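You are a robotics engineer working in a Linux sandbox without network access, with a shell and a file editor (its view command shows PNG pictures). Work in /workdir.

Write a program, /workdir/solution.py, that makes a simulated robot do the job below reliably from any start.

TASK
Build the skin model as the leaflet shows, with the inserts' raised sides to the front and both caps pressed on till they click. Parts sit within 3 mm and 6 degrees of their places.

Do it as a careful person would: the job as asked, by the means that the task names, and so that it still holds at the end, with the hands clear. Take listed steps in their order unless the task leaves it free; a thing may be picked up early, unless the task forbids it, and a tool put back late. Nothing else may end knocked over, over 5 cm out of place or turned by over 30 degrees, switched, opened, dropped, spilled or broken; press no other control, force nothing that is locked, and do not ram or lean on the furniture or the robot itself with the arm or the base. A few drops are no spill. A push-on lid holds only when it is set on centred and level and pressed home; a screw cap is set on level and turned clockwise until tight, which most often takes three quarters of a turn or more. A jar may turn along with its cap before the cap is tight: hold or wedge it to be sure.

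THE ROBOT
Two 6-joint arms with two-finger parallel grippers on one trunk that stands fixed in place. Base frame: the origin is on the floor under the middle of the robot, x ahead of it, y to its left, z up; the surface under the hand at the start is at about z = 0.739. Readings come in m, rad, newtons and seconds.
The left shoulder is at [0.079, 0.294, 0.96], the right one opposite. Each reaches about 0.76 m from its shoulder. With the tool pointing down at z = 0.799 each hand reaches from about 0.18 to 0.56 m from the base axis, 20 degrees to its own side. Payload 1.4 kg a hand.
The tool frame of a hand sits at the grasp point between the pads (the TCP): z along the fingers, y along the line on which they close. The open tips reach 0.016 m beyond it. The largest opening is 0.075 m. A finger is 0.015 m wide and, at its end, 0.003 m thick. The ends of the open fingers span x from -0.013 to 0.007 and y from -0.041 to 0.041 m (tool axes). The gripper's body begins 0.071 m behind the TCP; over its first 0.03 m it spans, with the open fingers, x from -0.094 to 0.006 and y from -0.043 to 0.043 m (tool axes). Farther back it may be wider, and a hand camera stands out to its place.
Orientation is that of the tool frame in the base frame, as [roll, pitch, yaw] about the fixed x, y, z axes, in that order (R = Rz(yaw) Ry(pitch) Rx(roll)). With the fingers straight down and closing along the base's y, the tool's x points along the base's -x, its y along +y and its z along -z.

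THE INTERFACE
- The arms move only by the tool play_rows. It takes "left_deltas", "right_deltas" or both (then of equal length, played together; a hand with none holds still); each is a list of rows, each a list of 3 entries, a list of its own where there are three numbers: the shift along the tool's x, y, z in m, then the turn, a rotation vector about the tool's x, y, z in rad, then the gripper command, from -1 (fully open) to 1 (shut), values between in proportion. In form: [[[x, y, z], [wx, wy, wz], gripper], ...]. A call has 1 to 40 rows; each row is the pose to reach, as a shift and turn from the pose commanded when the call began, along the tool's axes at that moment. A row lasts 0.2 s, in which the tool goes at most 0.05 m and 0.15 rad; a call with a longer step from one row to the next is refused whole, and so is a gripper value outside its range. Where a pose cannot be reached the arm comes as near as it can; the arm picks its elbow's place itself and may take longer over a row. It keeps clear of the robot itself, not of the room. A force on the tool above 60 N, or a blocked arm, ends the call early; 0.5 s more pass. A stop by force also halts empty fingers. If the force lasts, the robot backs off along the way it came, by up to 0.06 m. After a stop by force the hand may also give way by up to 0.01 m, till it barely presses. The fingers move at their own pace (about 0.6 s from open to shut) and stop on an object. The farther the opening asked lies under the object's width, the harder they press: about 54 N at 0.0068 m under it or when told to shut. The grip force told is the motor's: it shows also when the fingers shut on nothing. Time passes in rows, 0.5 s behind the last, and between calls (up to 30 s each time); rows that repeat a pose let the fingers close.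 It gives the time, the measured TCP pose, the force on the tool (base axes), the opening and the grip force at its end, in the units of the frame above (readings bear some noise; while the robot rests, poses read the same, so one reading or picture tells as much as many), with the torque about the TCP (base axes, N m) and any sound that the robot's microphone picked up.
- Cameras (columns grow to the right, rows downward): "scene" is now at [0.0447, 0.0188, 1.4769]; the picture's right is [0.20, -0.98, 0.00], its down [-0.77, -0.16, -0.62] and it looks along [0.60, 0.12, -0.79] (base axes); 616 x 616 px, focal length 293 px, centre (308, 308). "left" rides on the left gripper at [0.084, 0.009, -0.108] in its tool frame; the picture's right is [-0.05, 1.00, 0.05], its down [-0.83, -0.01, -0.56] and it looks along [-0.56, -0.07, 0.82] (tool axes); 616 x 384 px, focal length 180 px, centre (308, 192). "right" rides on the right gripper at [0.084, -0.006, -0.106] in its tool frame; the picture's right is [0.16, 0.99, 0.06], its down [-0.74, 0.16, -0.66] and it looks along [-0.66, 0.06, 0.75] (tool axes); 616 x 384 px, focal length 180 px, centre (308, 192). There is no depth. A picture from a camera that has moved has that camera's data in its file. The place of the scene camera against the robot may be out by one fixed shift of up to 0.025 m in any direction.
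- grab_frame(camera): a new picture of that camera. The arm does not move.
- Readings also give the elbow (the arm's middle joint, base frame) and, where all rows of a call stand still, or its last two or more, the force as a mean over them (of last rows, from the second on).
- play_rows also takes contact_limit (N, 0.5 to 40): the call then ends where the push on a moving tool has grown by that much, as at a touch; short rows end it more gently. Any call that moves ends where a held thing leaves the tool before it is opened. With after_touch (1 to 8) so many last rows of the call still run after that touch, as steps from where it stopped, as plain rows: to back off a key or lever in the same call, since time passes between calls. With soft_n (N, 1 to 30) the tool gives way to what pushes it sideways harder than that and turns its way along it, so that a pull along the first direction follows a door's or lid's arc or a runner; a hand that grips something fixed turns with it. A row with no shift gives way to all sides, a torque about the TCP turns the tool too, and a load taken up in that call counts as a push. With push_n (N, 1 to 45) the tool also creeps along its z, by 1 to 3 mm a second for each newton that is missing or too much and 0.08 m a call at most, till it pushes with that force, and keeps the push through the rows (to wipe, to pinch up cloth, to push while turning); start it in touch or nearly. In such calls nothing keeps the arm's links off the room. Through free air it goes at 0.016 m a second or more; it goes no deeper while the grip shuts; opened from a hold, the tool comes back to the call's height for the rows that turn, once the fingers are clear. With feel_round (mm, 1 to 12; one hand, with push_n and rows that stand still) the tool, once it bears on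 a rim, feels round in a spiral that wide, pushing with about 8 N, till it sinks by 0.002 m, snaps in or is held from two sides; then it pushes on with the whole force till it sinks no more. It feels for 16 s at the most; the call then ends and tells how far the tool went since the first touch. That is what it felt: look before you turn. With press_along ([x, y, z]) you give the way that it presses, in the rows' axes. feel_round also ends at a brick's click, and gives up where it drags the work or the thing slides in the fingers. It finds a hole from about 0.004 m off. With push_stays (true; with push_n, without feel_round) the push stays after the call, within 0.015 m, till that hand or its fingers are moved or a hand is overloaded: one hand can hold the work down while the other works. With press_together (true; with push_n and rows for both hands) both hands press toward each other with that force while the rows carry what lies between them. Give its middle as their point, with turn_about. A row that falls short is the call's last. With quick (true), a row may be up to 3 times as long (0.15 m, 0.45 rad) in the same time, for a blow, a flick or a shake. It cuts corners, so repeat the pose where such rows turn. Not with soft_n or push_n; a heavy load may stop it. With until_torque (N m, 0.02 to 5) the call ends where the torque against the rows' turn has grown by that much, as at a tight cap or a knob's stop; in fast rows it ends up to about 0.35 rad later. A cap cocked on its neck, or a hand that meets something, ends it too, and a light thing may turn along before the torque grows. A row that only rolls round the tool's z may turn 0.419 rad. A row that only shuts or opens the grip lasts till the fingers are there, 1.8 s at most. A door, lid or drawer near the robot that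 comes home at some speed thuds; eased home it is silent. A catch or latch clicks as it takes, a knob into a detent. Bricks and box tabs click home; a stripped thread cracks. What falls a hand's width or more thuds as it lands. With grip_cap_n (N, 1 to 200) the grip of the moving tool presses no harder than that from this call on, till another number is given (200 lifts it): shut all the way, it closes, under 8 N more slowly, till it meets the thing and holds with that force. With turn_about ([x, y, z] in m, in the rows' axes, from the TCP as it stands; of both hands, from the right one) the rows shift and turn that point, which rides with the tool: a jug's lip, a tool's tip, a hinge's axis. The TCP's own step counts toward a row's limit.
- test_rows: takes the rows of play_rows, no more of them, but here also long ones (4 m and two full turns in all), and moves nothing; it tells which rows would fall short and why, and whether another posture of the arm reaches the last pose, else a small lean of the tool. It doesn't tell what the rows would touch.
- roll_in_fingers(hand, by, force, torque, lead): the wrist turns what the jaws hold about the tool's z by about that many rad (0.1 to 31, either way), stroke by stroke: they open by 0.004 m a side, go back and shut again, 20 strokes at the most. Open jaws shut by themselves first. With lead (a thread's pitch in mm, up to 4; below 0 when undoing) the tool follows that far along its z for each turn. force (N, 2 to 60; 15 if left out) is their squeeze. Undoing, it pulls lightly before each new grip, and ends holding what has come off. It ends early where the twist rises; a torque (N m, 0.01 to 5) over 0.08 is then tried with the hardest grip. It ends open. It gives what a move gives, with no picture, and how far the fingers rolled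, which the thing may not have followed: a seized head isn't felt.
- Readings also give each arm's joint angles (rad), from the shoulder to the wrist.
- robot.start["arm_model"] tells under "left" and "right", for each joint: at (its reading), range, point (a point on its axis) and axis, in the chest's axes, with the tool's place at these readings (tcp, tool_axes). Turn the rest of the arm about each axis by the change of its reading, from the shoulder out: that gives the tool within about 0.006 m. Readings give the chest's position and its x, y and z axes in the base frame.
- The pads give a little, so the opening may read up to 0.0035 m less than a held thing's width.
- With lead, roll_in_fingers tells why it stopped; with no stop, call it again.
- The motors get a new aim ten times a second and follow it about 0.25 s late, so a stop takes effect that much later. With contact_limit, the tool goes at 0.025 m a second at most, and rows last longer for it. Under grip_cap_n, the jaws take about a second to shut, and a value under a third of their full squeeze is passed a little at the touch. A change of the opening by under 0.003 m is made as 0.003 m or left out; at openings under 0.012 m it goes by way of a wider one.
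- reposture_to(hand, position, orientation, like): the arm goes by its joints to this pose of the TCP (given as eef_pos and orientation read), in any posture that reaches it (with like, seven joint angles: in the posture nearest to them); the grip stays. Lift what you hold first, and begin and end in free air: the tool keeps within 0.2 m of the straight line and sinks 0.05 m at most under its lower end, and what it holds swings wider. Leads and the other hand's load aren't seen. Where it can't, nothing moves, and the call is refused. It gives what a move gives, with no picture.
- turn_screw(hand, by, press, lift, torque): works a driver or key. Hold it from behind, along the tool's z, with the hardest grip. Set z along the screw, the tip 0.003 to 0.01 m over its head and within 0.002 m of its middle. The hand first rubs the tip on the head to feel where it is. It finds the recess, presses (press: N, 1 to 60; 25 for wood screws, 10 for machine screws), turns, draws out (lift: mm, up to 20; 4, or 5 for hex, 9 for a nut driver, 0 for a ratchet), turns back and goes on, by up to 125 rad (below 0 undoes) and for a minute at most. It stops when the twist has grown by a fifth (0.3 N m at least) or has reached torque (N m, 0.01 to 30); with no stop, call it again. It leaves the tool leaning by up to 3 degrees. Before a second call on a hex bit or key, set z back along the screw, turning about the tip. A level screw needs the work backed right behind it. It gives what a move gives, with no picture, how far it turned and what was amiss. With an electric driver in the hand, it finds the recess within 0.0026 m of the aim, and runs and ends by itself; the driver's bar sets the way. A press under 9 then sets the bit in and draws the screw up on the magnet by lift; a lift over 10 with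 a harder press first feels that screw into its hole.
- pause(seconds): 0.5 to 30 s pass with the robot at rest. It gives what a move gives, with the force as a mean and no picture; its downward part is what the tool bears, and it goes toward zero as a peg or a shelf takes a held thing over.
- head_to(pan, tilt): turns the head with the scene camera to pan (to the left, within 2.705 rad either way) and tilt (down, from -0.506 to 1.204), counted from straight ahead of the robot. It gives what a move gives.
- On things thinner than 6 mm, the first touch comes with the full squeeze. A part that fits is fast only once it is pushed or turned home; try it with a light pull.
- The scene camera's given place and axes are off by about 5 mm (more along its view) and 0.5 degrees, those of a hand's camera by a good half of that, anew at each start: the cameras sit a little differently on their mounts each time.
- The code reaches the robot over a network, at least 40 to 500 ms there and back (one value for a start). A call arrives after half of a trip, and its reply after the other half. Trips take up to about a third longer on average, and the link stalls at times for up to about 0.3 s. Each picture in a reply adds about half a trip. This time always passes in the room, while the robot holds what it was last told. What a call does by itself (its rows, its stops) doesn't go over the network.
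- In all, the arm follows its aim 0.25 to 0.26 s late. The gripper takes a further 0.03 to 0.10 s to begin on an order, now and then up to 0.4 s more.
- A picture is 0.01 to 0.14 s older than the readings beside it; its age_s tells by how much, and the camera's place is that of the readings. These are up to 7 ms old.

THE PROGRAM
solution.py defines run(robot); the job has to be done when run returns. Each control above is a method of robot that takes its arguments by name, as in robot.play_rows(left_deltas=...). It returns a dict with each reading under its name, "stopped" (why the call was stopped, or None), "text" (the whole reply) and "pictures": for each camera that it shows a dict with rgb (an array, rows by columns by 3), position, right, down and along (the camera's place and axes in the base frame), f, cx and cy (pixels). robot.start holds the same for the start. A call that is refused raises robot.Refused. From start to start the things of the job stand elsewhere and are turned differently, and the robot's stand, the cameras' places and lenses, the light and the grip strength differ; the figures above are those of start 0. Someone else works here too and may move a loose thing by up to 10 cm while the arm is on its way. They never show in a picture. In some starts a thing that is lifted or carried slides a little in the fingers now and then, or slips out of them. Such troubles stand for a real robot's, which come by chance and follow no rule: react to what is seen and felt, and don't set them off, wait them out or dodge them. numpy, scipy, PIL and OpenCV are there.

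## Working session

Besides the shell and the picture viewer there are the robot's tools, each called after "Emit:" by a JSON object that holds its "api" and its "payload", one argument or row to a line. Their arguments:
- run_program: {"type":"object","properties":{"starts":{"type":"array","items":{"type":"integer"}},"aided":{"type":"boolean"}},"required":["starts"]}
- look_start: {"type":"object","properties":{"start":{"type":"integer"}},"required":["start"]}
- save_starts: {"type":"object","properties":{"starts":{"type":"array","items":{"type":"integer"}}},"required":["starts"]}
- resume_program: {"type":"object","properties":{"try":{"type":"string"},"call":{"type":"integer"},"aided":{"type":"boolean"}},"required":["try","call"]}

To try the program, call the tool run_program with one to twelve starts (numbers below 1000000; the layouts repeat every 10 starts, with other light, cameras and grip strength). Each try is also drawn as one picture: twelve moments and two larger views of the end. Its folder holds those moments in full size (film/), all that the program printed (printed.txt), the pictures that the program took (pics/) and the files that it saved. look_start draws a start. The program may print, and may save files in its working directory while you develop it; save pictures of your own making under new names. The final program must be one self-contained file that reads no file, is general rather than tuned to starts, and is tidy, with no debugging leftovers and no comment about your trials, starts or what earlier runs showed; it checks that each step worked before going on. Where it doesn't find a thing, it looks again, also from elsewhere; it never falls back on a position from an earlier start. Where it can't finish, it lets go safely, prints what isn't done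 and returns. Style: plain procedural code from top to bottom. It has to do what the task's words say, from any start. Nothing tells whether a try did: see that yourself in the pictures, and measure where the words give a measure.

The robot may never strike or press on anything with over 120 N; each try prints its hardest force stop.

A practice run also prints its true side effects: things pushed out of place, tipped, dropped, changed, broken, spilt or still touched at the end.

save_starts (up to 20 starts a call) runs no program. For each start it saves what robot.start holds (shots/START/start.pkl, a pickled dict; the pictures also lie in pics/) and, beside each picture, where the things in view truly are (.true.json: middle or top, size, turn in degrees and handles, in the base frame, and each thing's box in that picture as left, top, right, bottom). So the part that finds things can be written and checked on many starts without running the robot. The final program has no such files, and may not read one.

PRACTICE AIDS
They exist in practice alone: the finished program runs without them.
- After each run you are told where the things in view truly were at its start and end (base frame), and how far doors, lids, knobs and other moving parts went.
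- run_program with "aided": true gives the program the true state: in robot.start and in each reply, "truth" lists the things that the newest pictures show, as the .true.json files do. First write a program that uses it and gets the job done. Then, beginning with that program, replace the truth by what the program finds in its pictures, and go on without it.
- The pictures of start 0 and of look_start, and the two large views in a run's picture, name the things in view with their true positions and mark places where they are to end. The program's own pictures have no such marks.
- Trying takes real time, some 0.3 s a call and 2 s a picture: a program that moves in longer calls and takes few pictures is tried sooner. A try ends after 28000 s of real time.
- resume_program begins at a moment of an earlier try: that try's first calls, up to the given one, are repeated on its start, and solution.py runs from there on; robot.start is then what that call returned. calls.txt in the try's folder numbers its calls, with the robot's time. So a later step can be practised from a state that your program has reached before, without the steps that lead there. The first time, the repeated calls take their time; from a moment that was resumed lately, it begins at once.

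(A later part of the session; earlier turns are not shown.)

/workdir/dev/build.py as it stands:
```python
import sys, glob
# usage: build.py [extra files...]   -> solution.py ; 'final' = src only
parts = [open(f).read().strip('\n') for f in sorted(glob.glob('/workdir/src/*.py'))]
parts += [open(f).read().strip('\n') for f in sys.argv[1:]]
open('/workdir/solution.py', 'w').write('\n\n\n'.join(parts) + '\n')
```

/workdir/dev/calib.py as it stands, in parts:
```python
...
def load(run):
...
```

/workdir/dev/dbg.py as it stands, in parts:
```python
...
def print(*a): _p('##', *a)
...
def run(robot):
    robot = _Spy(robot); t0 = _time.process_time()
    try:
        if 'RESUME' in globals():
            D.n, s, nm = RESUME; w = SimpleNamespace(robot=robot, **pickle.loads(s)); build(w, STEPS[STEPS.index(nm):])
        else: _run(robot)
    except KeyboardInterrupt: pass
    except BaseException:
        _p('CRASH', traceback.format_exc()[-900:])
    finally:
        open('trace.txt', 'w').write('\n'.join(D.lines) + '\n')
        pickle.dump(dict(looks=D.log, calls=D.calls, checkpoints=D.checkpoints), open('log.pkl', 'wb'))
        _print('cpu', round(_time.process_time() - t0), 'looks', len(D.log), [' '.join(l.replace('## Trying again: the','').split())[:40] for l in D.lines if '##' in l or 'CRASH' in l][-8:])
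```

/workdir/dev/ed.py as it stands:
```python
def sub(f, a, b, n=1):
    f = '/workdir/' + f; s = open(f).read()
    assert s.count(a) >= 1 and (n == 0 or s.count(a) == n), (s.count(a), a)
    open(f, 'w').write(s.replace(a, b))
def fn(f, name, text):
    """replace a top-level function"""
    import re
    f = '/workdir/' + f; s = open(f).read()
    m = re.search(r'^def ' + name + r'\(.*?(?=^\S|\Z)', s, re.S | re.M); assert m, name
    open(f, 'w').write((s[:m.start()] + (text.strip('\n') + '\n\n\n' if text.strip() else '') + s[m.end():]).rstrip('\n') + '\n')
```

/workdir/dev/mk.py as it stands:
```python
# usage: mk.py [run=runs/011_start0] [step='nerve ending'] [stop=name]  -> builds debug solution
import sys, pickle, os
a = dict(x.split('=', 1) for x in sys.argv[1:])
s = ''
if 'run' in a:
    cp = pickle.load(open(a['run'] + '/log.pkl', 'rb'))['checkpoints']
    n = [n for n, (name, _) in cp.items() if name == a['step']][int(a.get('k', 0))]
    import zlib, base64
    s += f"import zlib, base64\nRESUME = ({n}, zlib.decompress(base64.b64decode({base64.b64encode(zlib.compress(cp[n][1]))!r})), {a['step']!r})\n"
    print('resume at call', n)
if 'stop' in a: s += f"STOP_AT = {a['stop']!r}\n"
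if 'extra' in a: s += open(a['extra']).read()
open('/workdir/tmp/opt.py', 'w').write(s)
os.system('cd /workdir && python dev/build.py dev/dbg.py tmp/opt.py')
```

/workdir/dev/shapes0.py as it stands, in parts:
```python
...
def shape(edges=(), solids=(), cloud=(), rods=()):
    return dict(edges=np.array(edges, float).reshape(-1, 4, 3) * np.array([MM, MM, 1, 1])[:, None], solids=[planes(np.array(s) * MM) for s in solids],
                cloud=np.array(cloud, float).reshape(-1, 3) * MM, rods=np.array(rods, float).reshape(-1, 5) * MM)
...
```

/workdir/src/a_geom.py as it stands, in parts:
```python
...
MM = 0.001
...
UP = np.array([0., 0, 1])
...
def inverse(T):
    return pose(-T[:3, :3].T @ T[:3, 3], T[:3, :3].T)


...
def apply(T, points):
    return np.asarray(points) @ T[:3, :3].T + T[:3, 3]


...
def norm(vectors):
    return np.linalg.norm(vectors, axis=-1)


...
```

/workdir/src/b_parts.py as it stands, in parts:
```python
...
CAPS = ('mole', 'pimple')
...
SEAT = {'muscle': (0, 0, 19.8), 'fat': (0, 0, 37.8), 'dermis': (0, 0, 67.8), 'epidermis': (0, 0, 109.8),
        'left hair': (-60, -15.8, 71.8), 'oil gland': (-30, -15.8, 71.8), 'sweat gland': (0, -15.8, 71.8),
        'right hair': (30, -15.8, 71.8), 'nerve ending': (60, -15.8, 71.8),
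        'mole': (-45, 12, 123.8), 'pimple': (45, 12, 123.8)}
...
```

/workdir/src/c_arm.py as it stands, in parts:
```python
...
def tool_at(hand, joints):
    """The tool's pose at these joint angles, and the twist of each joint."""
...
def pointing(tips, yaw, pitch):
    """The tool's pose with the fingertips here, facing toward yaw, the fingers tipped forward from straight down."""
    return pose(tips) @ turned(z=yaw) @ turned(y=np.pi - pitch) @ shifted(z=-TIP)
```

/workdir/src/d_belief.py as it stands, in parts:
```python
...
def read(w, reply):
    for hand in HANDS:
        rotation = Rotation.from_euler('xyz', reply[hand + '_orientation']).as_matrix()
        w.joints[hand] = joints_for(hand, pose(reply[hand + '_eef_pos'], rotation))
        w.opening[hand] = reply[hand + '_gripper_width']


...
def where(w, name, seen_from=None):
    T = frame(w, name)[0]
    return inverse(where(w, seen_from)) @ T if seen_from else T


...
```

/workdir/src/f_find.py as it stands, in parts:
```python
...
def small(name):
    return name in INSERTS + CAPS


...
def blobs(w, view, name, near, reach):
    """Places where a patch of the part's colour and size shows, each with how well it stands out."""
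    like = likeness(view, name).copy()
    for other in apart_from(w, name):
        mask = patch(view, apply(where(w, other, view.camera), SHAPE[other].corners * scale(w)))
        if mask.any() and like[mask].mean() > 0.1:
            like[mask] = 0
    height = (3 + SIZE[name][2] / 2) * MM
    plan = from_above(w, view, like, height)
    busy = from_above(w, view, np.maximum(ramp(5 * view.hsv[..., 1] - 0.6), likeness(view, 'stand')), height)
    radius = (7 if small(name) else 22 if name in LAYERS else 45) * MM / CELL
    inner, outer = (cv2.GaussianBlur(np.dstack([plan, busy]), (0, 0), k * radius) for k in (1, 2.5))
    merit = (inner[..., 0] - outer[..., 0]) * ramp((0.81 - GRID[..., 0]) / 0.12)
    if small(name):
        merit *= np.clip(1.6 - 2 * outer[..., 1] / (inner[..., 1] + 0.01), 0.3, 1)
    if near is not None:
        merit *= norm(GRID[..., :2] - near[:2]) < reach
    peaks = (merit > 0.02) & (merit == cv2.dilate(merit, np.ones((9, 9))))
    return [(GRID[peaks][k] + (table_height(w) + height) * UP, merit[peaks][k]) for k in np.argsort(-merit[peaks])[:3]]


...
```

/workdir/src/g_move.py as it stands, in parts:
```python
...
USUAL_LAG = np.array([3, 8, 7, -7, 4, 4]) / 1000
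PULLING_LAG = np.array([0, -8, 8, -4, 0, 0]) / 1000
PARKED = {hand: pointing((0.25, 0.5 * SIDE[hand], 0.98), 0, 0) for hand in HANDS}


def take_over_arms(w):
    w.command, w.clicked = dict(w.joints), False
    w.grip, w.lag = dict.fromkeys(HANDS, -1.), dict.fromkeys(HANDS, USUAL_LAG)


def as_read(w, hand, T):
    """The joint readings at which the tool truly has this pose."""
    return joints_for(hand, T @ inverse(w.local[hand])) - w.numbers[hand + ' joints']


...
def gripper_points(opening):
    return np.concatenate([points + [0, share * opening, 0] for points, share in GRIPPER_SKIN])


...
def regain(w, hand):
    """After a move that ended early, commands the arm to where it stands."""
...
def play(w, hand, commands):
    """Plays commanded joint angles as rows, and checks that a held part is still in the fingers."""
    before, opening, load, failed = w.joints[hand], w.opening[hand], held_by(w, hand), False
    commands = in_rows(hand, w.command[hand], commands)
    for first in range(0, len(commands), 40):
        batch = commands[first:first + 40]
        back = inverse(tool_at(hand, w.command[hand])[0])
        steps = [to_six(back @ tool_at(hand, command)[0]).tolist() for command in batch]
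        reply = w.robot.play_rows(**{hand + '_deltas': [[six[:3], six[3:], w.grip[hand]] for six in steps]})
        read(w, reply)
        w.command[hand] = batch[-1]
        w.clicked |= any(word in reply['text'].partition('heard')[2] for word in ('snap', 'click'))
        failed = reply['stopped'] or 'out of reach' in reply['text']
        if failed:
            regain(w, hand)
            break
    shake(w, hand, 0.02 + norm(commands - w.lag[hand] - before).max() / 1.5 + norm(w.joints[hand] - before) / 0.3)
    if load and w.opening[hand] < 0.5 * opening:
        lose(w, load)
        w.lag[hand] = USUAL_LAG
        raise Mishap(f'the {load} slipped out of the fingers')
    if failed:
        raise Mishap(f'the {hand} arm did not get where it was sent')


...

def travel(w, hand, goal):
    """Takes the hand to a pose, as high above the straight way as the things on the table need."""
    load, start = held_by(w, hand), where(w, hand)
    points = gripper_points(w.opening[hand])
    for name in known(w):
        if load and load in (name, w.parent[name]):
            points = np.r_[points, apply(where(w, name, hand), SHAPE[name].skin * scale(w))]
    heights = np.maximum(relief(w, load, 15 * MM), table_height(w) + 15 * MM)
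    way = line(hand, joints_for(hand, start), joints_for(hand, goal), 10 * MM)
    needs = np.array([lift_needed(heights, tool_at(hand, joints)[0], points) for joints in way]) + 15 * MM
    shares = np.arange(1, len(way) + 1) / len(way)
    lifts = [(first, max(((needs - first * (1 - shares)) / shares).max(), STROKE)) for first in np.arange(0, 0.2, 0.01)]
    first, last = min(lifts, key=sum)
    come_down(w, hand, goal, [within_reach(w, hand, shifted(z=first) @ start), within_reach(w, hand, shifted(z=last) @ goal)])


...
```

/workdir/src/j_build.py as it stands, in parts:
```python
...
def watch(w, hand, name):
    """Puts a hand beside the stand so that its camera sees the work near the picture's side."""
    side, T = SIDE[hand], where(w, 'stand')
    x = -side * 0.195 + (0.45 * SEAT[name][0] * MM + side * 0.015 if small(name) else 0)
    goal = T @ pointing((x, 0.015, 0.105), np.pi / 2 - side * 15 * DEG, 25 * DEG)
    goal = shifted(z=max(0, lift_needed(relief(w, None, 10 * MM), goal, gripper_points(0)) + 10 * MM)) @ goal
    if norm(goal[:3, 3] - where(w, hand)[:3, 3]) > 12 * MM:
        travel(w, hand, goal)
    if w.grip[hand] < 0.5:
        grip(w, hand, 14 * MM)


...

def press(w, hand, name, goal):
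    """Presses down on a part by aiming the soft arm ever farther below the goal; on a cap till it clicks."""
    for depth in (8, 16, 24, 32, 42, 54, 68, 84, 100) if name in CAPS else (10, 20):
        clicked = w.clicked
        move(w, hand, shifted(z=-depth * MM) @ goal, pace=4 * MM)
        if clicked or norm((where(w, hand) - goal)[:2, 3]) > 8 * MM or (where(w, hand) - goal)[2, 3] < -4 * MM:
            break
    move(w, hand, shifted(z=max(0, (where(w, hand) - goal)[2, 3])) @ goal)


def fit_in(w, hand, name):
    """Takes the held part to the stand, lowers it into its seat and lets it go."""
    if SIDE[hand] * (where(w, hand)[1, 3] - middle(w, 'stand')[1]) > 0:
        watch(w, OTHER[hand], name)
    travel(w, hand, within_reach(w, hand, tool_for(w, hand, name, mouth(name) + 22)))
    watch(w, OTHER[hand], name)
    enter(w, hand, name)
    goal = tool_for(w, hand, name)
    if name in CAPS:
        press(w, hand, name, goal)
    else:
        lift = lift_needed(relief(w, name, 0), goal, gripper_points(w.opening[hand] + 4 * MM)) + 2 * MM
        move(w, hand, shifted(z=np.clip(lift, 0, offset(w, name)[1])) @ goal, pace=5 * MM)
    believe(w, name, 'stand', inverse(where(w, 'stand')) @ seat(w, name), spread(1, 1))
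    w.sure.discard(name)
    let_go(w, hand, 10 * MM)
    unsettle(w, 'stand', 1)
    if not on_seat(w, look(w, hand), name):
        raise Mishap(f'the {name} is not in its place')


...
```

```bash
cd /workdir && awk '/STEP pimple/{f=1} f' runs/016_start11/trace.txt | sed -n '12,200p' | grep -v "come\|watch\|locate\|grip" | cut -c1-150 | head -70
```

```text
 353   look r pimp+
 354   down r [ 529. -273.  765.] err [ 0.2  0.7 -0.3] 0.1 F [-0.  0.  1.]  
 356   move r [ 527. -272.  786.] err [-1.7  0.7 -2.5] 0.4 F [ 1. -1. -1.]  
 356 fit_in right pimple
 357   down l [352. 183. 863.] err [ 0.5 -0.3 -0.8] 0.4 F [ 0. -0.  2.]  
 358  down r [354. -23. 905.] err [-0.5 -0.  -1.9] 0.3 F [0. 0. 2.] rel [  0.   -0.5  19.   -0.3  -0.1 -45.2] 
 358  enter right pimple
 358   line_up right pimple
 359    look r epid+ derm+ fat+ musc+(0.82 0.39 1.8 x2 n183) stan+ pimp+
 360    look l epid+ derm+ fat+ musc+ stan+(0.98 0.90 1.1 x2 n261) pimp+
 361    down r [356. -23. 893.] err [0.5 0.5 0.7] 0.4 F [-0. -1.  1.] rel [ -0.5   0.5   6.4   0.3  -0.  -44.5] 
 362    down r [354. -23. 892.] err [-0.8  0.2 -0.7] 0.5 F [-1. -1.  2.] rel [ -0.2  -0.8   5.   -0.4   0.1 -45.1] 
 363    look r epid+ derm+ fat+ musc+(0.77 0.36 0.4 x2 n184) stan+ pimp+
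 364    look l epid+(0.82 0.70 1.3 x2 n363) derm+ fat+ musc+ stan+(0.98 0.90 0.9 x2 n261) pimp+(0.76 0.88 1.3 x3 n24)
 365   down r [359. -22. 883.] err [  0.9   0.  -10.9] 0.5 F [4. 2. 4.] rel [ -0.    1.1  -5.2   0.2   0.1 -39.3] deeper
 366   look r epid+ derm+(0.77 0.31 2.2 x2 n294) fat+(0.78 0.33 0.8 x2 n131) musc-(0.67 0.12 0.8 x2 n165) stan+ pimp+
 367   look l epid+ derm+ fat+ musc+ stan+ pimp+(1.00 0.38 1.2 x3 n10)
 367  press right pimple
 368   move r [356. -25. 880.] err [-0.3 -0.3 11. ] 0.7 F [2. 1. 8.] rel [  0.4  -0.2  -4.8   0.7  -0.1 -40.2] 
 369   move r [357. -25. 880.] err [ 0.2 -0.5 18.2] 0.8 F [ 2. -0. 12.] rel [  0.6   0.4  -5.6   0.8   0.1 -40.2] 
 370   move r [356. -25. 879.] err [-0.2 -0.4 25.8] 1.1 F [ 1. -0. 16.] rel [  0.2   0.1  -6.    0.6   0.8 -40.3] 
 371   move r [356. -24. 879.] err [-0.4 -0.1 33.5] 1.4 F [ 1. -2. 18.] rel [ -0.2  -0.1  -6.2   0.6   1.2 -40.4] 
 372   move r [356. -24. 878.] err [-0.3  0.1 42.3] 1.8 F [-0. -2. 20.] rel [ -0.5  -0.   -7.4   0.5   1.7 -40.4] 
 373   move r [356. -24. 877.] err [-0.2  0.1 53.2] 2.5 F [-2. -4. 26.] rel [ -0.6   0.2  -8.5   0.7   2.3 -40.6] 
 374   move r [356. -25. 872.] err [-0.7 -0.3 62.7] 2.2 F [-4. -4. 30.] rel [ -0.2  -0.3 -13.    0.3   2.2 -40.6] 
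 375   move r [356. -25. 880.] err [-0.4 -0.3  2.9] 1.2 F [-5. -3.  2.] rel [ -0.   -0.3  -4.8  -0.1   1.1 -40.6] 
 375  let_go right
 377   move r [354. -24. 909.] err [-2.3  0.1  0.1] 0.3 F [-0. -0. -1.]  
 378  look r epid+ derm+ fat+ musc-(0.58 0.37 0.7 x2 n167) stan+
 378  on_seat True [(1.0, 1.0, 1.1)]
 378 push_home pimple
 378  park left
 379   down l [251. 502. 996.] err [ 1.3  1.7 -0.5] 0.3 F [0. 0. 1.]  
 379  offset [0.08 3.01]
 380  down r [357. -21. 912.] err [0.1 1.  2.1] 0.2 F [0. 0. 2.]  
 381  offset [0.08 3.01]
 382  down r [356. -22. 899.] err [-0.6 -0.6 -0.7] 0.3 F [ 0. -1.  0.]  
 382  press right pimple
 383   move r [356. -22. 893.] err [-0.3  0.   8.4] 0.1 F [2. 2. 8.]  
 384   move r [356. -22. 892.] err [-0.1 -0.2 15.7] 0.5 F [ 2.  1. 10.]  
 385   move r [357. -22. 891.] err [ 0.1 -0.4 23.2] 0.9 F [ 2.  1. 13.]  
 386   move r [356. -22. 891.] err [-0.1 -0.1 30.5] 1.3 F [ 2.  1. 17.]  
 387   move r [356. -22. 890.] err [-0.2 -0.2 40. ] 2.0 F [-0. -1. 20.]  
 388   move r [356. -22. 889.] err [-0.1 -0.2 51.4] 2.4 F [-2. -2. 24.]  
 389   move r [356. -22. 888.] err [-0.4 -0.4 63.6] 2.9 F [-2. -3. 29.]  
 390   move r [356. -23. 893.] err [-0.5 -1.3  0.8] 0.3 F [-2. -2.  1.]  
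 391  move r [357. -22. 924.] err [0.9 0.6 1.3] 0.2 F [ 3.  2. -0.]  
 392   down r [378. -10. 938.] err [ 0.   0.1 -3.9] 0.3 F [2. 2. 1.]  
 394   look r epid+ derm+(0.82 0.63 2.0 x2 n284) fat+ musc+ stan+(0.95 1.00 1.6 x2 n181)
 394   on_seat True [(0.97, 1.0, 2.3)]
 394 bring_stand
 394 fetch pimple
 395   down r [379. -11. 943.] err [ 0.2 -0.1  0.9] 0.2 F [1. 0. 1.]  
 396   look r epid+ derm+(0.78 0.61 1.4 x2 n263) fat+ musc+ stan+
 396   on_seat True [(0.96, 1.0, 1.2)]
 396 push_home pimple
 396  offset [0.1  3.82]
 397  down r [357. -22. 911.] err [ 0.5 -1.1  0. ] 0.5 F [-0.  1.  1.]  
 398  offset [0.1  3.82]
 399  down r [357. -20. 904.] err [0.3 1.9 3.1] 0.1 F [-0. -0.  2.]  
 399  press right pimple
 400   move r [357. -21. 892.] err [-0.   0.5  8.4] 0.8 F [3. 2. 9.]  
 401   move r [357. -21. 892.] err [ 0.3  0.4 16. ] 0.9 F [ 4.  4. 11.]  
 402   move r [356. -21. 892.] err [-0.2  0.6 23.5] 1.6 F [ 1.  1. 13.]  
 403   move r [357. -21. 891.] err [-0.1  0.6 31. ] 1.8 F [ 1.  2. 18.]  
 404   move r [357. -21. 891.] err [-0.1  0.5 40.4] 2.4 F [-0. -0. 20.]  
 405   move r [357. -22. 890.] err [ 0.6 -0.2 51.4] 2.8 F [-1. -2. 24.]  
 406   move r [357. -22. 888.] err [ 0.1 -0.4 63.8] 3.0 F [-2. -3. 29.]  
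 407   move r [355. -22. 893.] err [-1.3 -0.4  0.7] 0.6 F [-4. -4.  0.]  
 408  move r [354. -22. 920.] err [-1.3 -0.1 -2.4] 0.3 F [-0.  1. -1.]  
```

```bash
cd /workdir && for r in runs/015* runs/016*; do echo -n "$r: "; grep -A1 "heard" $r/trace.txt | grep -v "^--" | sed -e 's/.*heard/heard/' -e 's/.*err/err/' -e 's/rel.*//' | tr '\n' ' ' | cut -c1-260; echo; done; grep -B12 -A6 "heard" runs/016_start11/trace.txt | tail -19 | cut -c1-150
```

```text
runs/015_start1: 
runs/015_start2: heard: snap', 'stops so far: 1, the hardest at 60 N'] err [-0.5 -0.  30.5] 0.8 F [-6.  4. 21.]  

runs/015_start3: heard: snap'] err [ 0.2  0.4 32.1] 1.4 F [-0.  0. 15.]  heard: snap'] err [ 0.1  0.1 17.1] 0.6 F [ 1.  1. 12.]  

runs/015_start4: heard: snap'] err [-0.  -0.5 24.9] 1.1 F [ 2.  2. 10.]  heard: snap'] err [ 0.8 -1.  16.4] 0.9 F [ 1.  1. 11.]  

runs/015_start5: 
runs/015_start6: heard: snap'] err [-1.7 -1.2 64.8] 1.4 F [-6. -5. 32.]  

runs/015_start7: 
runs/015_start8: 
runs/016_start10: heard: snap'] err [ 0.1 -0.3 23.6] 1.2 F [ 1.  0. 12.]  heard: snap'] err [ 1.  -1.5 24.1] 1.0 F [ 0.  0. 12.]  

runs/016_start11: heard: snap'] err [-0.3 -0.5 78.1] 2.7 F [-5. -5. 29.]  heard: snap'] err [-0.7  0.1  1. ] 0.1 F [-3. -4.  0.]   

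runs/016_start12: heard: snap'] err [-1.1 -0.4 91.3] 2.5 F [-6. -8. 31.]  heard: snap'] err [ 0.3 -0.3 41.2] 1.6 F [-0. -1. 18.]  

runs/016_start13: heard: snap'] err [-0.6 -1.3 30.6] 1.1 F [-0. -0. 18.]   heard: snap'] err [ 0.1 -1.4 42.3] 1.6 F [-3. -2. 22.]  

runs/016_start14: 
runs/016_start15: 
runs/016_start17: 
runs/016_start9: heard: snap'] err [-0.3  0.6 41.4] 1.7 F [ 1.  0. 16.]  heard: snap'] err [-0.2  0.5 52.2] 1.3 F [-4. -5. 26.]  

 504  grip r 7 6.4
 504  offset [0.04 4.23]
 505  down r [356. -23. 901.] err [-0.3 -0.8  0.1] 0.4 F [ 0. -0.  2.]  
 505  press right pimple
 506   move r [356. -21. 893.] err [-0.8  0.3  8.7] 0.2 F [2. 2. 8.]  
 507   move r [356. -22. 892.] err [-0.7  0.1 16.2] 0.3 F [ 2.  2. 10.]  
 508   move r [356. -22. 891.] err [-0.9  0.1 23.5] 0.6 F [ 3.  2. 14.]  
 509   move r [355. -21. 891.] err [-1.2  0.2 31. ] 0.9 F [ 1.  0. 16.]  
 510   move r [355. -22. 890.] err [-1.3  0.2 40.4] 1.5 F [ 0. -0. 19.]  
 511   move r [355. -21. 890.] err [-1.3  0.4 51.6] 1.8 F [-0. -2. 24.]  
 512   move r [355. -22. 889.] err [-1.2  0.1 64.8] 2.4 F [-3. -3. 29.]  
 513   move r [354. -23. 883.] err [-2.9 -1.1 75.2] 1.9 F [-2. -4. 34.]  
 514   !! None ['heard: snap']
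 514   move r [356. -22. 893.] err [-0.7  0.1  1. ] 0.1 F [-3. -4.  0.]  
 515  move r [356. -20. 925.] err [-0.2  1.4  2.4] 0.1 F [ 2.  1. -0.]  
 515  locate pimple
 516   down r [379. -10. 943.] err [0.  0.7 0.1] 0.3 F [0. 0. 1.]  
 517   grip r 75 75.1
 518   look r epid+ derm+(0.77 0.62 1.4 x2 n278) fat+ musc+ stan+
```

```bash
cd /workdir && cat > tmp/e1.py <<'EOF'
from ed import *
sub('src/g_move.py', "PULLING_LAG = np.array([0, -8, 8, -4, 0, 0]) / 1000\n", "PULLING_LAG = np.array([0, -8, 8, -4, 0, 0]) / 1000\nSTIFFNESS = np.array([80, 80, 80, 10, 10, 10])\n")
sub('src/g_move.py', "    w.command, w.clicked = dict(w.joints), False\n", "    w.command, w.clicked, w.elbow_room = dict(w.joints), False, 0.\n")
sub('src/g_move.py', """        if failed:
            regain(w, hand)
""", """        if failed:
            w.elbow_room = min(w.elbow_room + 12 * MM * ('other arm' in reply['text']), 50 * MM)
            regain(w, hand)
""")
sub('src/g_move.py', "def travel(w, hand, goal):", '''def press(w, hand, goal, most):
    """Presses straight down at a pose with a force that grows to so many newtons, or till a click."""
    joints = as_read(w, hand, goal)
    T, twists = tool_at(hand, joints)
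    give = twists.T @ np.r_[-UP, np.cross(UP, T[:3, 3])] / STIFFNESS
    for force in range(5, most + 1, 5):
        clicked, command = w.clicked, joints + w.lag[hand] + force * give
        play(w, hand, [*np.linspace(w.command[hand], command, 5)[1:], command])
        off = (where(w, hand) - goal)[:3, 3]
        if clicked or norm(off[:2]) > 8 * MM or off[2] < -(4 + force / 4) * MM:
            break
    play(w, hand, np.linspace(w.command[hand], joints + w.lag[hand], 10)[1:])


def travel(w, hand, goal):''')
s = open('src/j_build.py').read()
a = s.index('def press('); b = s.index('def fit_in(')
open('src/j_build.py', 'w').write(s[:a] + s[b:])
sub('src/j_build.py', """    if name in CAPS:
        press(w, hand, name, goal)
""", """    if name in CAPS:
        press(w, hand, goal, 25)
""")
sub('src/j_build.py', "    press(w, hand, name, goal)\n    rise", "    press(w, hand, goal, 50 if name in CAPS else 10)\n    rise")
sub('src/j_build.py', """    x = -side * 0.195 + (0.45 * SEAT[name][0] * MM + side * 0.015 if small(name) else 0)
    goal = T @ pointing((x, 0.015, 0.105),""", """    if small(name):
        away = 0.18 - 0.45 * side * SEAT[name][0] * MM
    else:
        away = max(0.195, 0.12 + (-side * apply(inverse(w.local[name]), gripper_points(0))[:, 0]).max())
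    goal = T @ pointing((-side * (away + w.elbow_room), 0.015, 0.105),""")
EOF
./py tmp/e1.py && ./py dev/mk.py run=runs/016_start17 step=mole; grep -B6 -A3 "left the tool" runs/016_start12/trace.txt | cut -c1-140
```

```text
resume at call 276
  12   down l [480. 113. 853.] err [ 1.8 -2.   4.8] 0.6 F [ 1. -1.  2.]  
  13   grip l 40 40.0
  14   look l stan+ fat+ derm+
  15   down l [478. 115. 817.] err [-0.2 -0.5  0.4] 0.3 F [-0. -1.  1.]  
  16   grip l 0 5.4
  17   move l [470. 118. 820.] err [ -8.2   3.1 -21.4] 2.7 F [ 1. -2. -9.]  
  18  !! stopped in row 4 (left hand): the held thing left the tool; the commanded pose is now the measured one ['stopped in row 4 (left han
  19 ## Trying again: the stand slipped out of the fingers.
  19 bring_stand
  19  locate stand
```

Emit:
{"api": "resume_program", "payload": {
  "try": "016_start17",
  "call": 276,
  "aided": true
}}

```text
start 17: the program ran to its end; ended at 548 s after 9 calls; force stops 0; side effects: skin mole is still touched; picture: runs/017_start17/film.png
truly, at the start (base frame, m): skin model stand middle [0.478, 0.121, 0.799], turned -117.0 degrees; muscle layer middle [0.437, 0.399, 0.747], turned -93.0 degrees; fat layer middle [0.518, 0.394, 0.753], turned -95.0 degrees; dermis layer middle [0.599, 0.389, 0.759], turned -93.0 degrees; epidermis layer middle [0.577, -0.178, 0.745], turned -93.0 degrees; hair follicle insert middle [0.498, -0.1, 0.778], turned -88.0 degrees; oil gland insert middle [0.417, -0.248, 0.757], turned -95.0 degrees; sweat gland insert middle [0.42, -0.147, 0.757], turned -95.0 degrees; hair follicle insert middle [0.494, -0.251, 0.778], turned -93.0 degrees; nerve ending insert middle [0.419, -0.198, 0.757], turned -94.0 degrees; mole cap middle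 [0.497, -0.15, 0.746], turned -92.0 degrees; pimple cap middle [0.495, -0.201, 0.746], turned -92.0 degrees; blue plug middle [0.375, -0.406, 0.741], turned -77.0 degrees; blue plug middle [0.376, -0.38, 0.741], turned -82.0 degrees; yellow plug middle [0.4, -0.423, 0.741], turned -69.0 degrees; yellow plug middle [0.402, -0.365, 0.741], turned 66.0 degrees
truly, at the end (base frame, m): skin model stand middle [0.347, 0.077, 0.799], turned -89.0 degrees; muscle layer middle [0.347, 0.077, 0.763], turned -90.0 degrees; fat layer middle [0.347, 0.078, 0.786], turned -89.0 degrees; dermis layer middle [0.346, 0.078, 0.821], turned -90.0 degrees; epidermis layer middle [0.346, 0.078, 0.848], turned -89.0 degrees; hair follicle insert middle [0.331, 0.136, 0.844], turned -88.0 degrees; oil gland insert middle [0.331, 0.107, 0.823], turned -90.0 degrees; sweat gland insert middle [0.331, 0.078, 0.823], turned -89.0 degrees; hair follicle insert middle [0.331, 0.049, 0.844], turned -90.0 degrees; nerve ending insert middle [0.331, 0.02, 0.823], turned -90.0 degrees; mole cap middle [0.495, -0.146, 0.768], turned -89.0 degrees; pimple cap middle [0.495, -0.201, 0.746], turned -92.0 degrees; insert tray middle [0.496, -0.175, 0.74], turned -92.0 degrees; orange plug middle [0.478, -0.319, 0.741], turned 86.0 degrees; green plug middle [0.453, -0.334, 0.741], turned -89.0 degrees; red plug middle [0.427, -0.35, 0.741], turned -82.0 degrees
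cpu 1 looks 2 ['285 CRASH ^^^^^^^^^^^^^^^^^^^^^^^^ File ']
```

```bash
cd /workdir && cat > tmp/e1.py <<'EOF'
from ed import *
sub('dev/dbg.py', "w = SimpleNamespace(robot=robot, **pickle.loads(s)); build", "w = SimpleNamespace(robot=robot, **{**dict(elbow_room=0.), **pickle.loads(s)}); build")
EOF
./py tmp/e1.py; ./py dev/mk.py run=runs/016_start17 step=mole
```

```text
resume at call 276
```

Emit:
{"api": "resume_program", "payload": {
  "try": "016_start17",
  "call": 276,
  "aided": true
}}

```text
start 17: the program ran to its end; ended at 734 s after 102 calls; force stops 0; side effects: none; picture: runs/018_start17/film.png
truly, at the start (base frame, m): skin model stand middle [0.478, 0.121, 0.799], turned -117.0 degrees; muscle layer middle [0.437, 0.399, 0.747], turned -93.0 degrees; fat layer middle [0.518, 0.394, 0.753], turned -95.0 degrees; dermis layer middle [0.599, 0.389, 0.759], turned -93.0 degrees; epidermis layer middle [0.577, -0.178, 0.745], turned -93.0 degrees; hair follicle insert middle [0.498, -0.1, 0.778], turned -88.0 degrees; oil gland insert middle [0.417, -0.248, 0.757], turned -95.0 degrees; sweat gland insert middle [0.42, -0.147, 0.757], turned -95.0 degrees; hair follicle insert middle [0.494, -0.251, 0.778], turned -93.0 degrees; nerve ending insert middle [0.419, -0.198, 0.757], turned -94.0 degrees; mole cap middle [0.497, -0.15, 0.746], turned -92.0 degrees; pimple cap middle [0.495, -0.201, 0.746], turned -92.0 degrees; blue plug middle [0.375, -0.406, 0.741], turned -77.0 degrees; blue plug middle [0.376, -0.38, 0.741], turned -82.0 degrees; yellow plug middle [0.4, -0.423, 0.741], turned -69.0 degrees; yellow plug middle [0.402, -0.365, 0.741], turned 66.0 degrees
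truly, at the end (base frame, m): skin model stand middle [0.347, 0.077, 0.799], turned -89.0 degrees; muscle layer middle [0.347, 0.077, 0.763], turned -90.0 degrees; fat layer middle [0.347, 0.078, 0.786], turned -89.0 degrees; dermis layer middle [0.346, 0.078, 0.821], turned -90.0 degrees; epidermis layer middle [0.346, 0.078, 0.848], turned -89.0 degrees; hair follicle insert middle [0.331, 0.136, 0.844], turned -88.0 degrees; oil gland insert middle [0.331, 0.107, 0.823], turned -90.0 degrees; sweat gland insert middle [0.331, 0.078, 0.823], turned -89.0 degrees; hair follicle insert middle [0.331, 0.049, 0.844], turned -90.0 degrees; nerve ending insert middle [0.331, 0.02, 0.823], turned -90.0 degrees; mole cap middle [0.358, 0.121, 0.863], turned -50.0 degrees; pimple cap middle [0.359, 0.034, 0.863], turned -56.0 degrees; blue plug middle [0.375, -0.406, 0.741], turned -77.0 degrees; yellow plug middle [0.4, -0.423, 0.741], turned -69.0 degrees; blue plug middle [0.376, -0.38, 0.741], turned -82.0 degrees; red plug middle [0.425, -0.44, 0.741], turned -86.0 degrees
cpu 6 looks 24 ['378 ## The skin model is built.']
```

```bash
cd /workdir && cat > dev/calls.py <<'EOF'
import sys, pickle, numpy as np
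L = pickle.load(open(sys.argv[1] + '/log.pkl', 'rb'))['calls']
for n, k, kw, r in L:
    if int(sys.argv[2]) <= n <= int(sys.argv[3]):
        h = 'left' if 'left_deltas' in kw or kw.get('hand') == 'left' else 'right'
        F = np.array(r[h + '_wrist_force'])
        if len(sys.argv) < 5 or abs(F).max() > float(sys.argv[4]) or 'heard' in r['text']:
            print(n, h[0], (np.array(r[h + '_eef_pos']) * 1000).round(1), F.round(), 'snap' * ('heard' in r['text']))
EOF
./py dev/calls.py runs/018_start17 290 380 7; grep "press\|offset" runs/018_start17/trace.txt
```

```text
305 r [350.4 128.5 880.1] [-1. -2. 11.] 
306 r [349.8 128.4 878.9] [-0. -1. 16.] 
307 r [348.7 127.8 877.4] [-2. -3. 19.] 
308 r [346.8 126.1 874.5] [-2. -3. 25.] 
318 l [353.6 122.5 886.4] [-1.  0. 11.] 
319 l [353.5 122.5 885.8] [ 0. -1. 17.] 
320 l [353.3 122.6 885.2] [ 1. -0. 21.] 
321 l [353.3 122.9 884.3] [-1. -0. 24.] 
322 l [351.3 123.9 879.8] [-1. -1. 29.] 
323 l [350.7 124.1 877.9] [-2. -1. 31.] snap
324 l [350.8 124.1 877.4] [-1. -2. 37.] 
353 r [353.6  41.8 877.2] [2. 2. 8.] 
354 r [353.3  41.4 876.1] [ 0. -0. 12.] 
355 r [352.3  41.7 875.2] [-0. -1. 17.] 
356 r [352.3  41.2 874.3] [ 0. -1. 20.] 
357 r [350.6  39.8 871.8] [ 0. -0. 26.] 
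367 l [355.8  35.1 887. ] [ 2. -2. 12.] 
368 l [355.5  35.2 886.3] [-0. -1. 16.] 
369 l [355.4  35.2 885.4] [-1.  1. 20.] 
370 l [354.6  35.7 883.7] [ 0.  0. 25.] 
371 l [353.4  36.2 880.6] [ 0. -0. 30.] snap
372 l [352.7  36.8 877.1] [-2.  1. 31.] 
 303  press right
 313  offset [0.17 3.32]
 315  offset [0.17 3.32]
 316  press left
 352  press right
 362  offset [0.21 2.99]
 364  offset [0.21 2.99]
 365  press left
```

```bash
cd /workdir && sed -i 's/goal, 50 if name in CAPS else 10/goal, 60 if name in CAPS else 10/' src/j_build.py && ./py - <<'EOF'
import cv2, numpy as np
ims=[cv2.imread(f'shots/{s}/pics/000_scene.png')[130:470,60:580] for s in (1,3,4,8)]
cv2.imwrite('t/a.png', np.vstack([np.hstack(ims[:2]),np.hstack(ims[2:])]))
import json,glob
for s in range(10):
    t=json.load(open(f'shots/{s}/pics/000_scene.true.json'))
    t=t if isinstance(t,list) else t.get('things',t)
    P=np.array([x['centre'] for x in t if 'plug' in x['name']]).reshape(-1,3)
    print(s,len(P),P.min(0) if len(P) else '',P.max(0) if len(P) else '',sorted({x['name'] for x in t if not any(k in x['name'] for k in ('layer','insert','cap','stand'))}))
EOF
```

```text
0 4 [ 0.42  -0.432  0.745] [ 0.447 -0.373  0.745] ['blue plug', 'yellow plug']
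1 4 [ 0.428 -0.519  0.753] [ 0.454 -0.461  0.753] ['blue plug', 'yellow plug']
2 4 [ 0.392 -0.464  0.742] [ 0.419 -0.406  0.742] ['blue plug', 'yellow plug']
3 4 [ 0.405 -0.507  0.747] [ 0.432 -0.449  0.747] ['blue plug', 'yellow plug']
4 4 [ 0.443 -0.438  0.753] [ 0.473 -0.38   0.753] ['blue plug', 'yellow plug']
5 4 [ 0.365 -0.464  0.755] [ 0.412 -0.4    0.755] ['blue plug', 'red plug', 'yellow plug']
6 4 [ 0.455 -0.415  0.748] [ 0.483 -0.357  0.748] ['blue plug', 'yellow plug']
7 4 [ 0.375 -0.423  0.741] [ 0.402 -0.365  0.741] ['blue plug', 'yellow plug']
8 4 [ 0.469 -0.532  0.743] [ 0.495 -0.473  0.743] ['blue plug', 'yellow plug']
9 4 [ 0.476 -0.451  0.737] [ 0.504 -0.393  0.737] ['blue plug', 'yellow plug']
```

View /workdir/t/a.png

```text
The path /workdir/t/a.png does not exist. Please provide a valid path.
```

```bash
cd /workdir && mkdir -p t && ./py - <<'EOF'
import cv2, numpy as np
ims=[cv2.imread(f'shots/{s}/pics/000_scene.png')[180:520,80:616] for s in (1,3,5,8)]
cv2.imwrite('t/a.png', np.vstack([np.hstack(ims[:2]),np.hstack(ims[2:])]))
EOF
```

```text
(no output)
```

View /workdir/t/a.png

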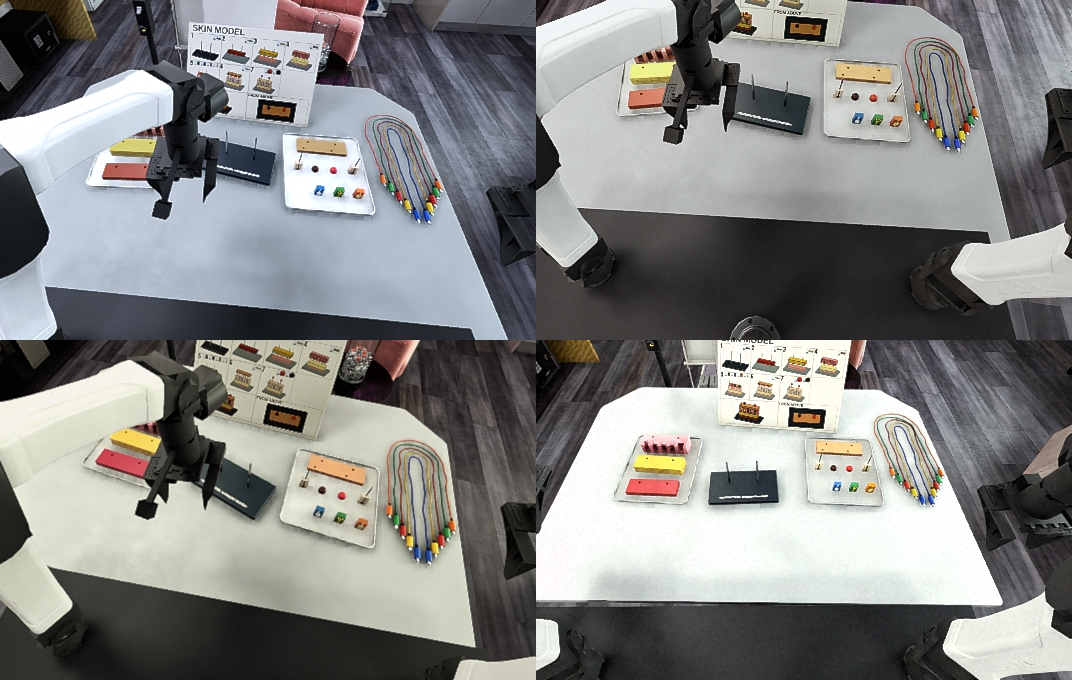

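```bash
cd /workdir && ./py - <<'EOF'
import cv2, numpy as np, glob
fs=[sorted(glob.glob(r+'/pics/*scene.png'))[0] for r in sorted(glob.glob('runs/01[56]_*'))]
print(fs[:2], sorted(glob.glob('runs/016_start9/pics/*.png'))[:6])
fs=[sorted(glob.glob(r+'/pics/*scene.png'))[min(1,len(glob.glob(r+'/pics/*scene.png'))-1)] for r in sorted(glob.glob('runs/01[56]_*'))]
ref=cv2.imread('shots/1/pics/000_scene.png')[200:305,268:400]
g=lambda i: cv2.resize(cv2.cvtColor(i,cv2.COLOR_BGR2GRAY),None,fx=3,fy=3,interpolation=cv2.INTER_CUBIC)
S=cv2.SIFT_create(); k0,d0=S.detectAndCompute(g(ref),None); out=[]
for f in fs:
    im=cv2.imread(f)[100:340,150:500]; k,d=S.detectAndCompute(g(im),None)
    m=[a for a,b in cv2.BFMatcher().knnMatch(d0,d,2) if a.distance<.8*b.distance]
    H,_=cv2.findHomography(np.float32([k[a.trainIdx].pt for a in m]),np.float32([k0[a.queryIdx].pt for a in m]),cv2.RANSAC,4)
    o=cv2.warpPerspective(cv2.resize(im,None,fx=3,fy=3,interpolation=cv2.INTER_CUBIC),H,(396,315))[45:215,0:390]
    cv2.putText(o,f.split('/')[1][4:],(290,150),0,.6,(0,0,255),2); out.append(o)
cv2.imwrite('t/a.png',np.vstack([np.hstack(out[i:i+4]) for i in range(0,16,4)]))
EOF
```

```text
['runs/015_start1/pics/000_scene.png', 'runs/015_start2/pics/000_scene.png'] ['runs/016_start9/pics/000_left.png', 'runs/016_start9/pics/000_right.png', 'runs/016_start9/pics/000_scene.png', 'runs/016_start9/pics/004_scene.png', 'runs/016_start9/pics/007_left.png', 'runs/016_start9/pics/010_right.png']
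```

View /workdir/t/a.png

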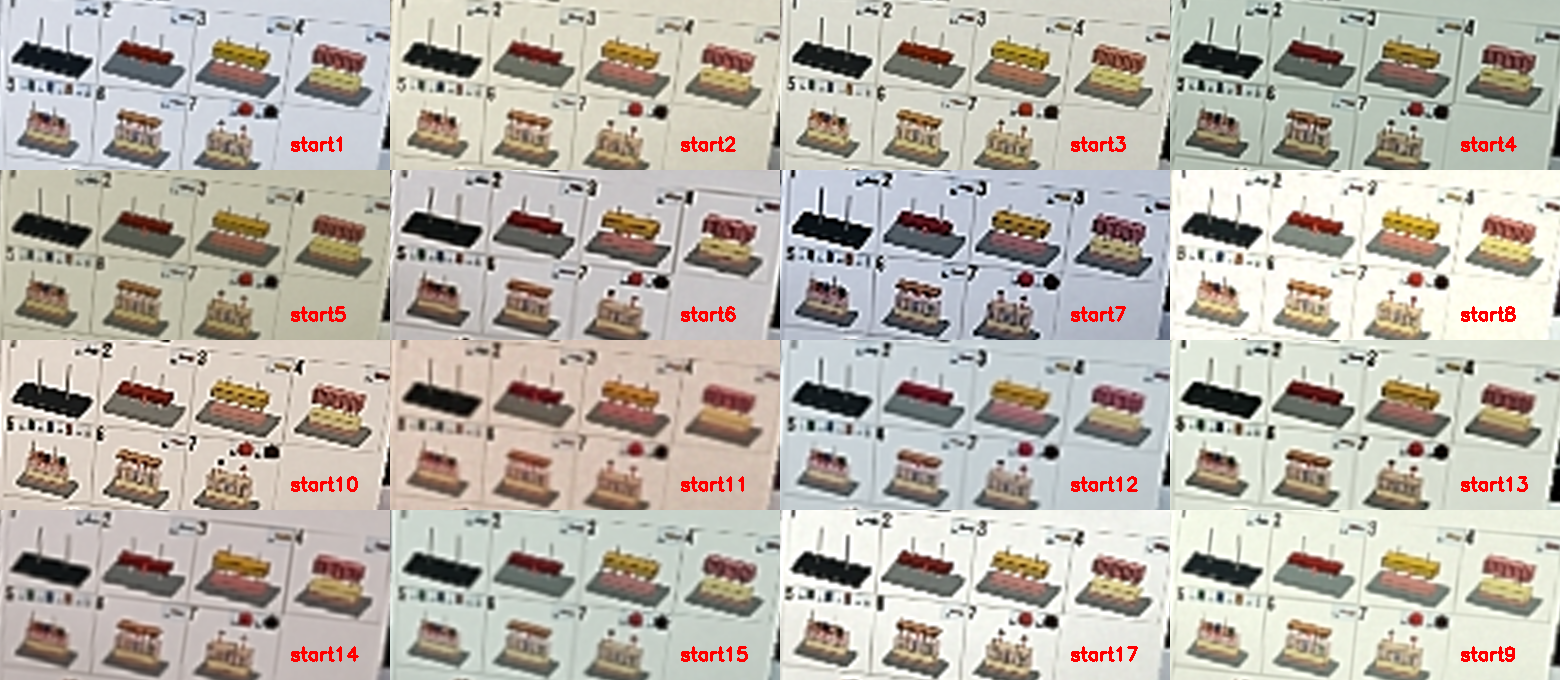

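```bash
cd /workdir && ./py - <<'EOF'
import cv2, numpy as np, glob
fs=[sorted(glob.glob(r+'/pics/*scene.png'))[1] for r in sorted(glob.glob('runs/01[56]_*'))]
ref=cv2.imread('shots/1/pics/000_scene.png')[200:305,268:400]
g=lambda i: cv2.resize(cv2.cvtColor(i,cv2.COLOR_BGR2GRAY),None,fx=3,fy=3,interpolation=cv2.INTER_CUBIC)
S=cv2.SIFT_create(); k0,d0=S.detectAndCompute(g(ref),None); out=[]
for f in fs:
    im=cv2.imread(f)[100:340,150:500]; k,d=S.detectAndCompute(g(im),None)
    m=[a for a,b in cv2.BFMatcher().knnMatch(d0,d,2) if a.distance<.8*b.distance]
    H,_=cv2.findHomography(np.float32([k[a.trainIdx].pt for a in m]),np.float32([k0[a.queryIdx].pt for a in m]),cv2.RANSAC,4)
    o=cv2.warpPerspective(cv2.resize(im,None,fx=3,fy=3,interpolation=cv2.INTER_CUBIC),H,(396,315))[195:305,40:340]
    o=cv2.resize(np.hstack([o[:,:130],o[:,160:]]),None,fx=1.4,fy=1.4,interpolation=cv2.INTER_CUBIC); out.append(np.uint8(255*(o/255.)**.7))
cv2.imwrite('t/a.png',np.vstack([np.hstack(out[i:i+4]) for i in range(0,16,4)]))
EOF
```

```text
(no output)
```

View /workdir/t/a.png

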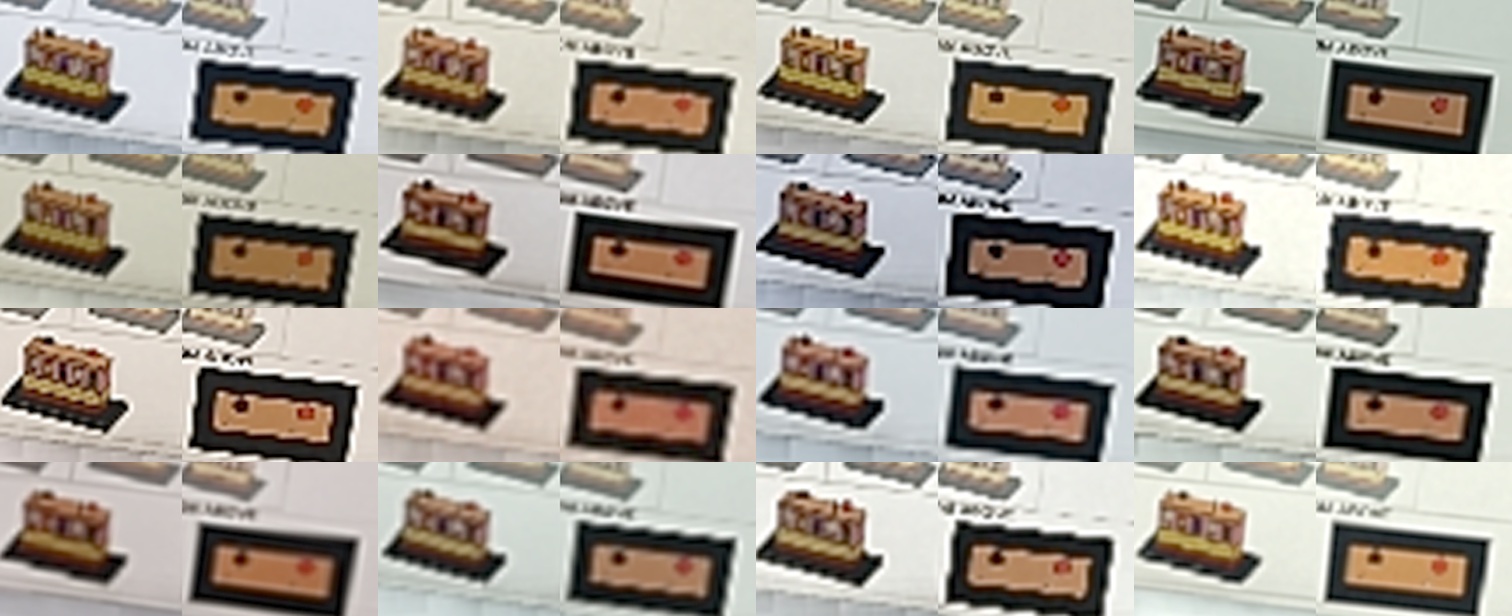

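```bash
cd /workdir && ls runs/016_start13 runs/016_start13/film; ./py - <<'EOF'
import cv2, numpy as np
im=cv2.imread('runs/016_start13/film.png'); print(im.shape)
cv2.imwrite('t/a.png', im[im.shape[0]//2:])
EOF
```

```text
runs/016_start13:
calls.txt
film
film.png
log.pkl
pics
printed.txt
solution.py
trace.txt

runs/016_start13/film:
00_0s.png
01_24s.png
02_69s.png
03_97s.png
04_125s.png
05_163s.png
06_237s.png
07_303s.png
08_380s.png
09_474s.png
10_662s.png
11_755s.png
(1000, 1280, 3)
```

View /workdir/t/a.png

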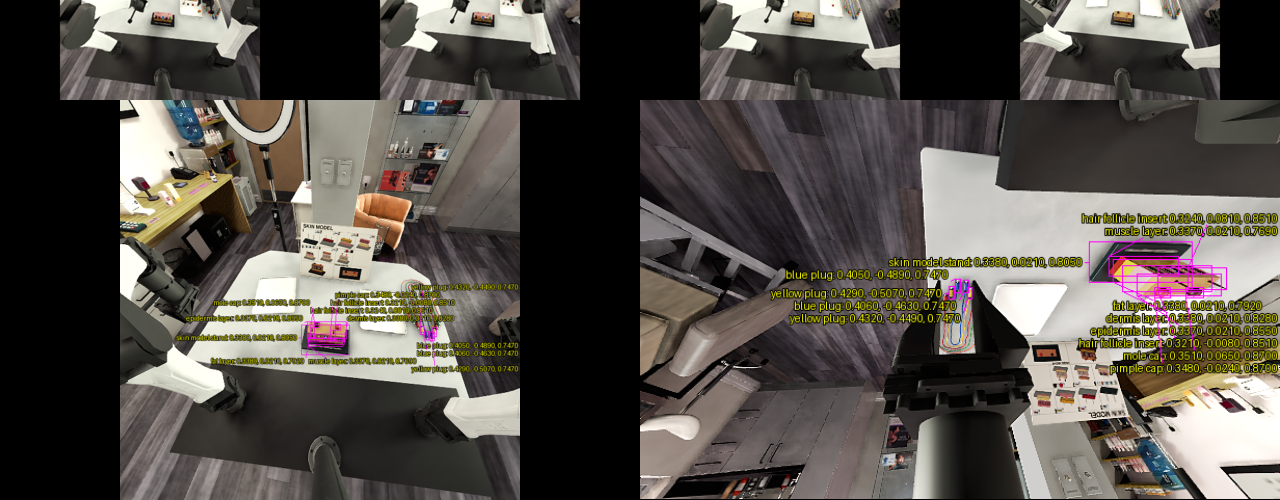

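```bash
cd /workdir && ./py - <<'EOF'
import cv2, numpy as np, glob
ref=cv2.imread('shots/1/pics/000_scene.png')[200:305,268:400]
g=lambda i,k: cv2.resize(cv2.cvtColor(i,cv2.COLOR_BGR2GRAY),None,fx=k,fy=k,interpolation=cv2.INTER_CUBIC)
S=cv2.SIFT_create(); k0,d0=S.detectAndCompute(g(ref,3),None); out=[]
for r in sorted(glob.glob('runs/01[56]_*')):
    best=(0,np.zeros((190,390,3),np.uint8))
    for f in sorted(glob.glob(r+'/pics/*t.png'))[2:34]:
        im=cv2.imread(f); k,d=S.detectAndCompute(g(im,1),None)
        m=[a for a,b in cv2.BFMatcher().knnMatch(d0,d,2) if a.distance<.8*b.distance]
        if len(m)<12: continue
        H,inl=cv2.findHomography(np.float32([k0[a.queryIdx].pt for a in m]),np.float32([k[a.trainIdx].pt for a in m]),cv2.RANSAC,3)
        if H is None or inl.sum()<14: continue
        q=cv2.perspectiveTransform(np.float32([[[50,205],[130,205],[130,290],[50,290]]]),H)[0]
        if (q<0).any() or (q>[616,384]).any(): continue
        a=cv2.contourArea(q)
        if a>best[0]:
            crop=lambda x,y,z: cv2.warpPerspective(im,H@np.array([[1/z,0,x],[0,1/z,y],[0,0,1]]),(195,190),flags=cv2.INTER_CUBIC|cv2.WARP_INVERSE_MAP)
            best=(a,np.uint8(255*(np.hstack([crop(5,122,2.4),crop(50,208,2.5)])/255.)**.7))
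    out.append(best[1])
cv2.imwrite('t/a.png',np.vstack([np.hstack(out[i:i+4]) for i in range(0,16,4)]))
EOF
```

```text
(no output)
```

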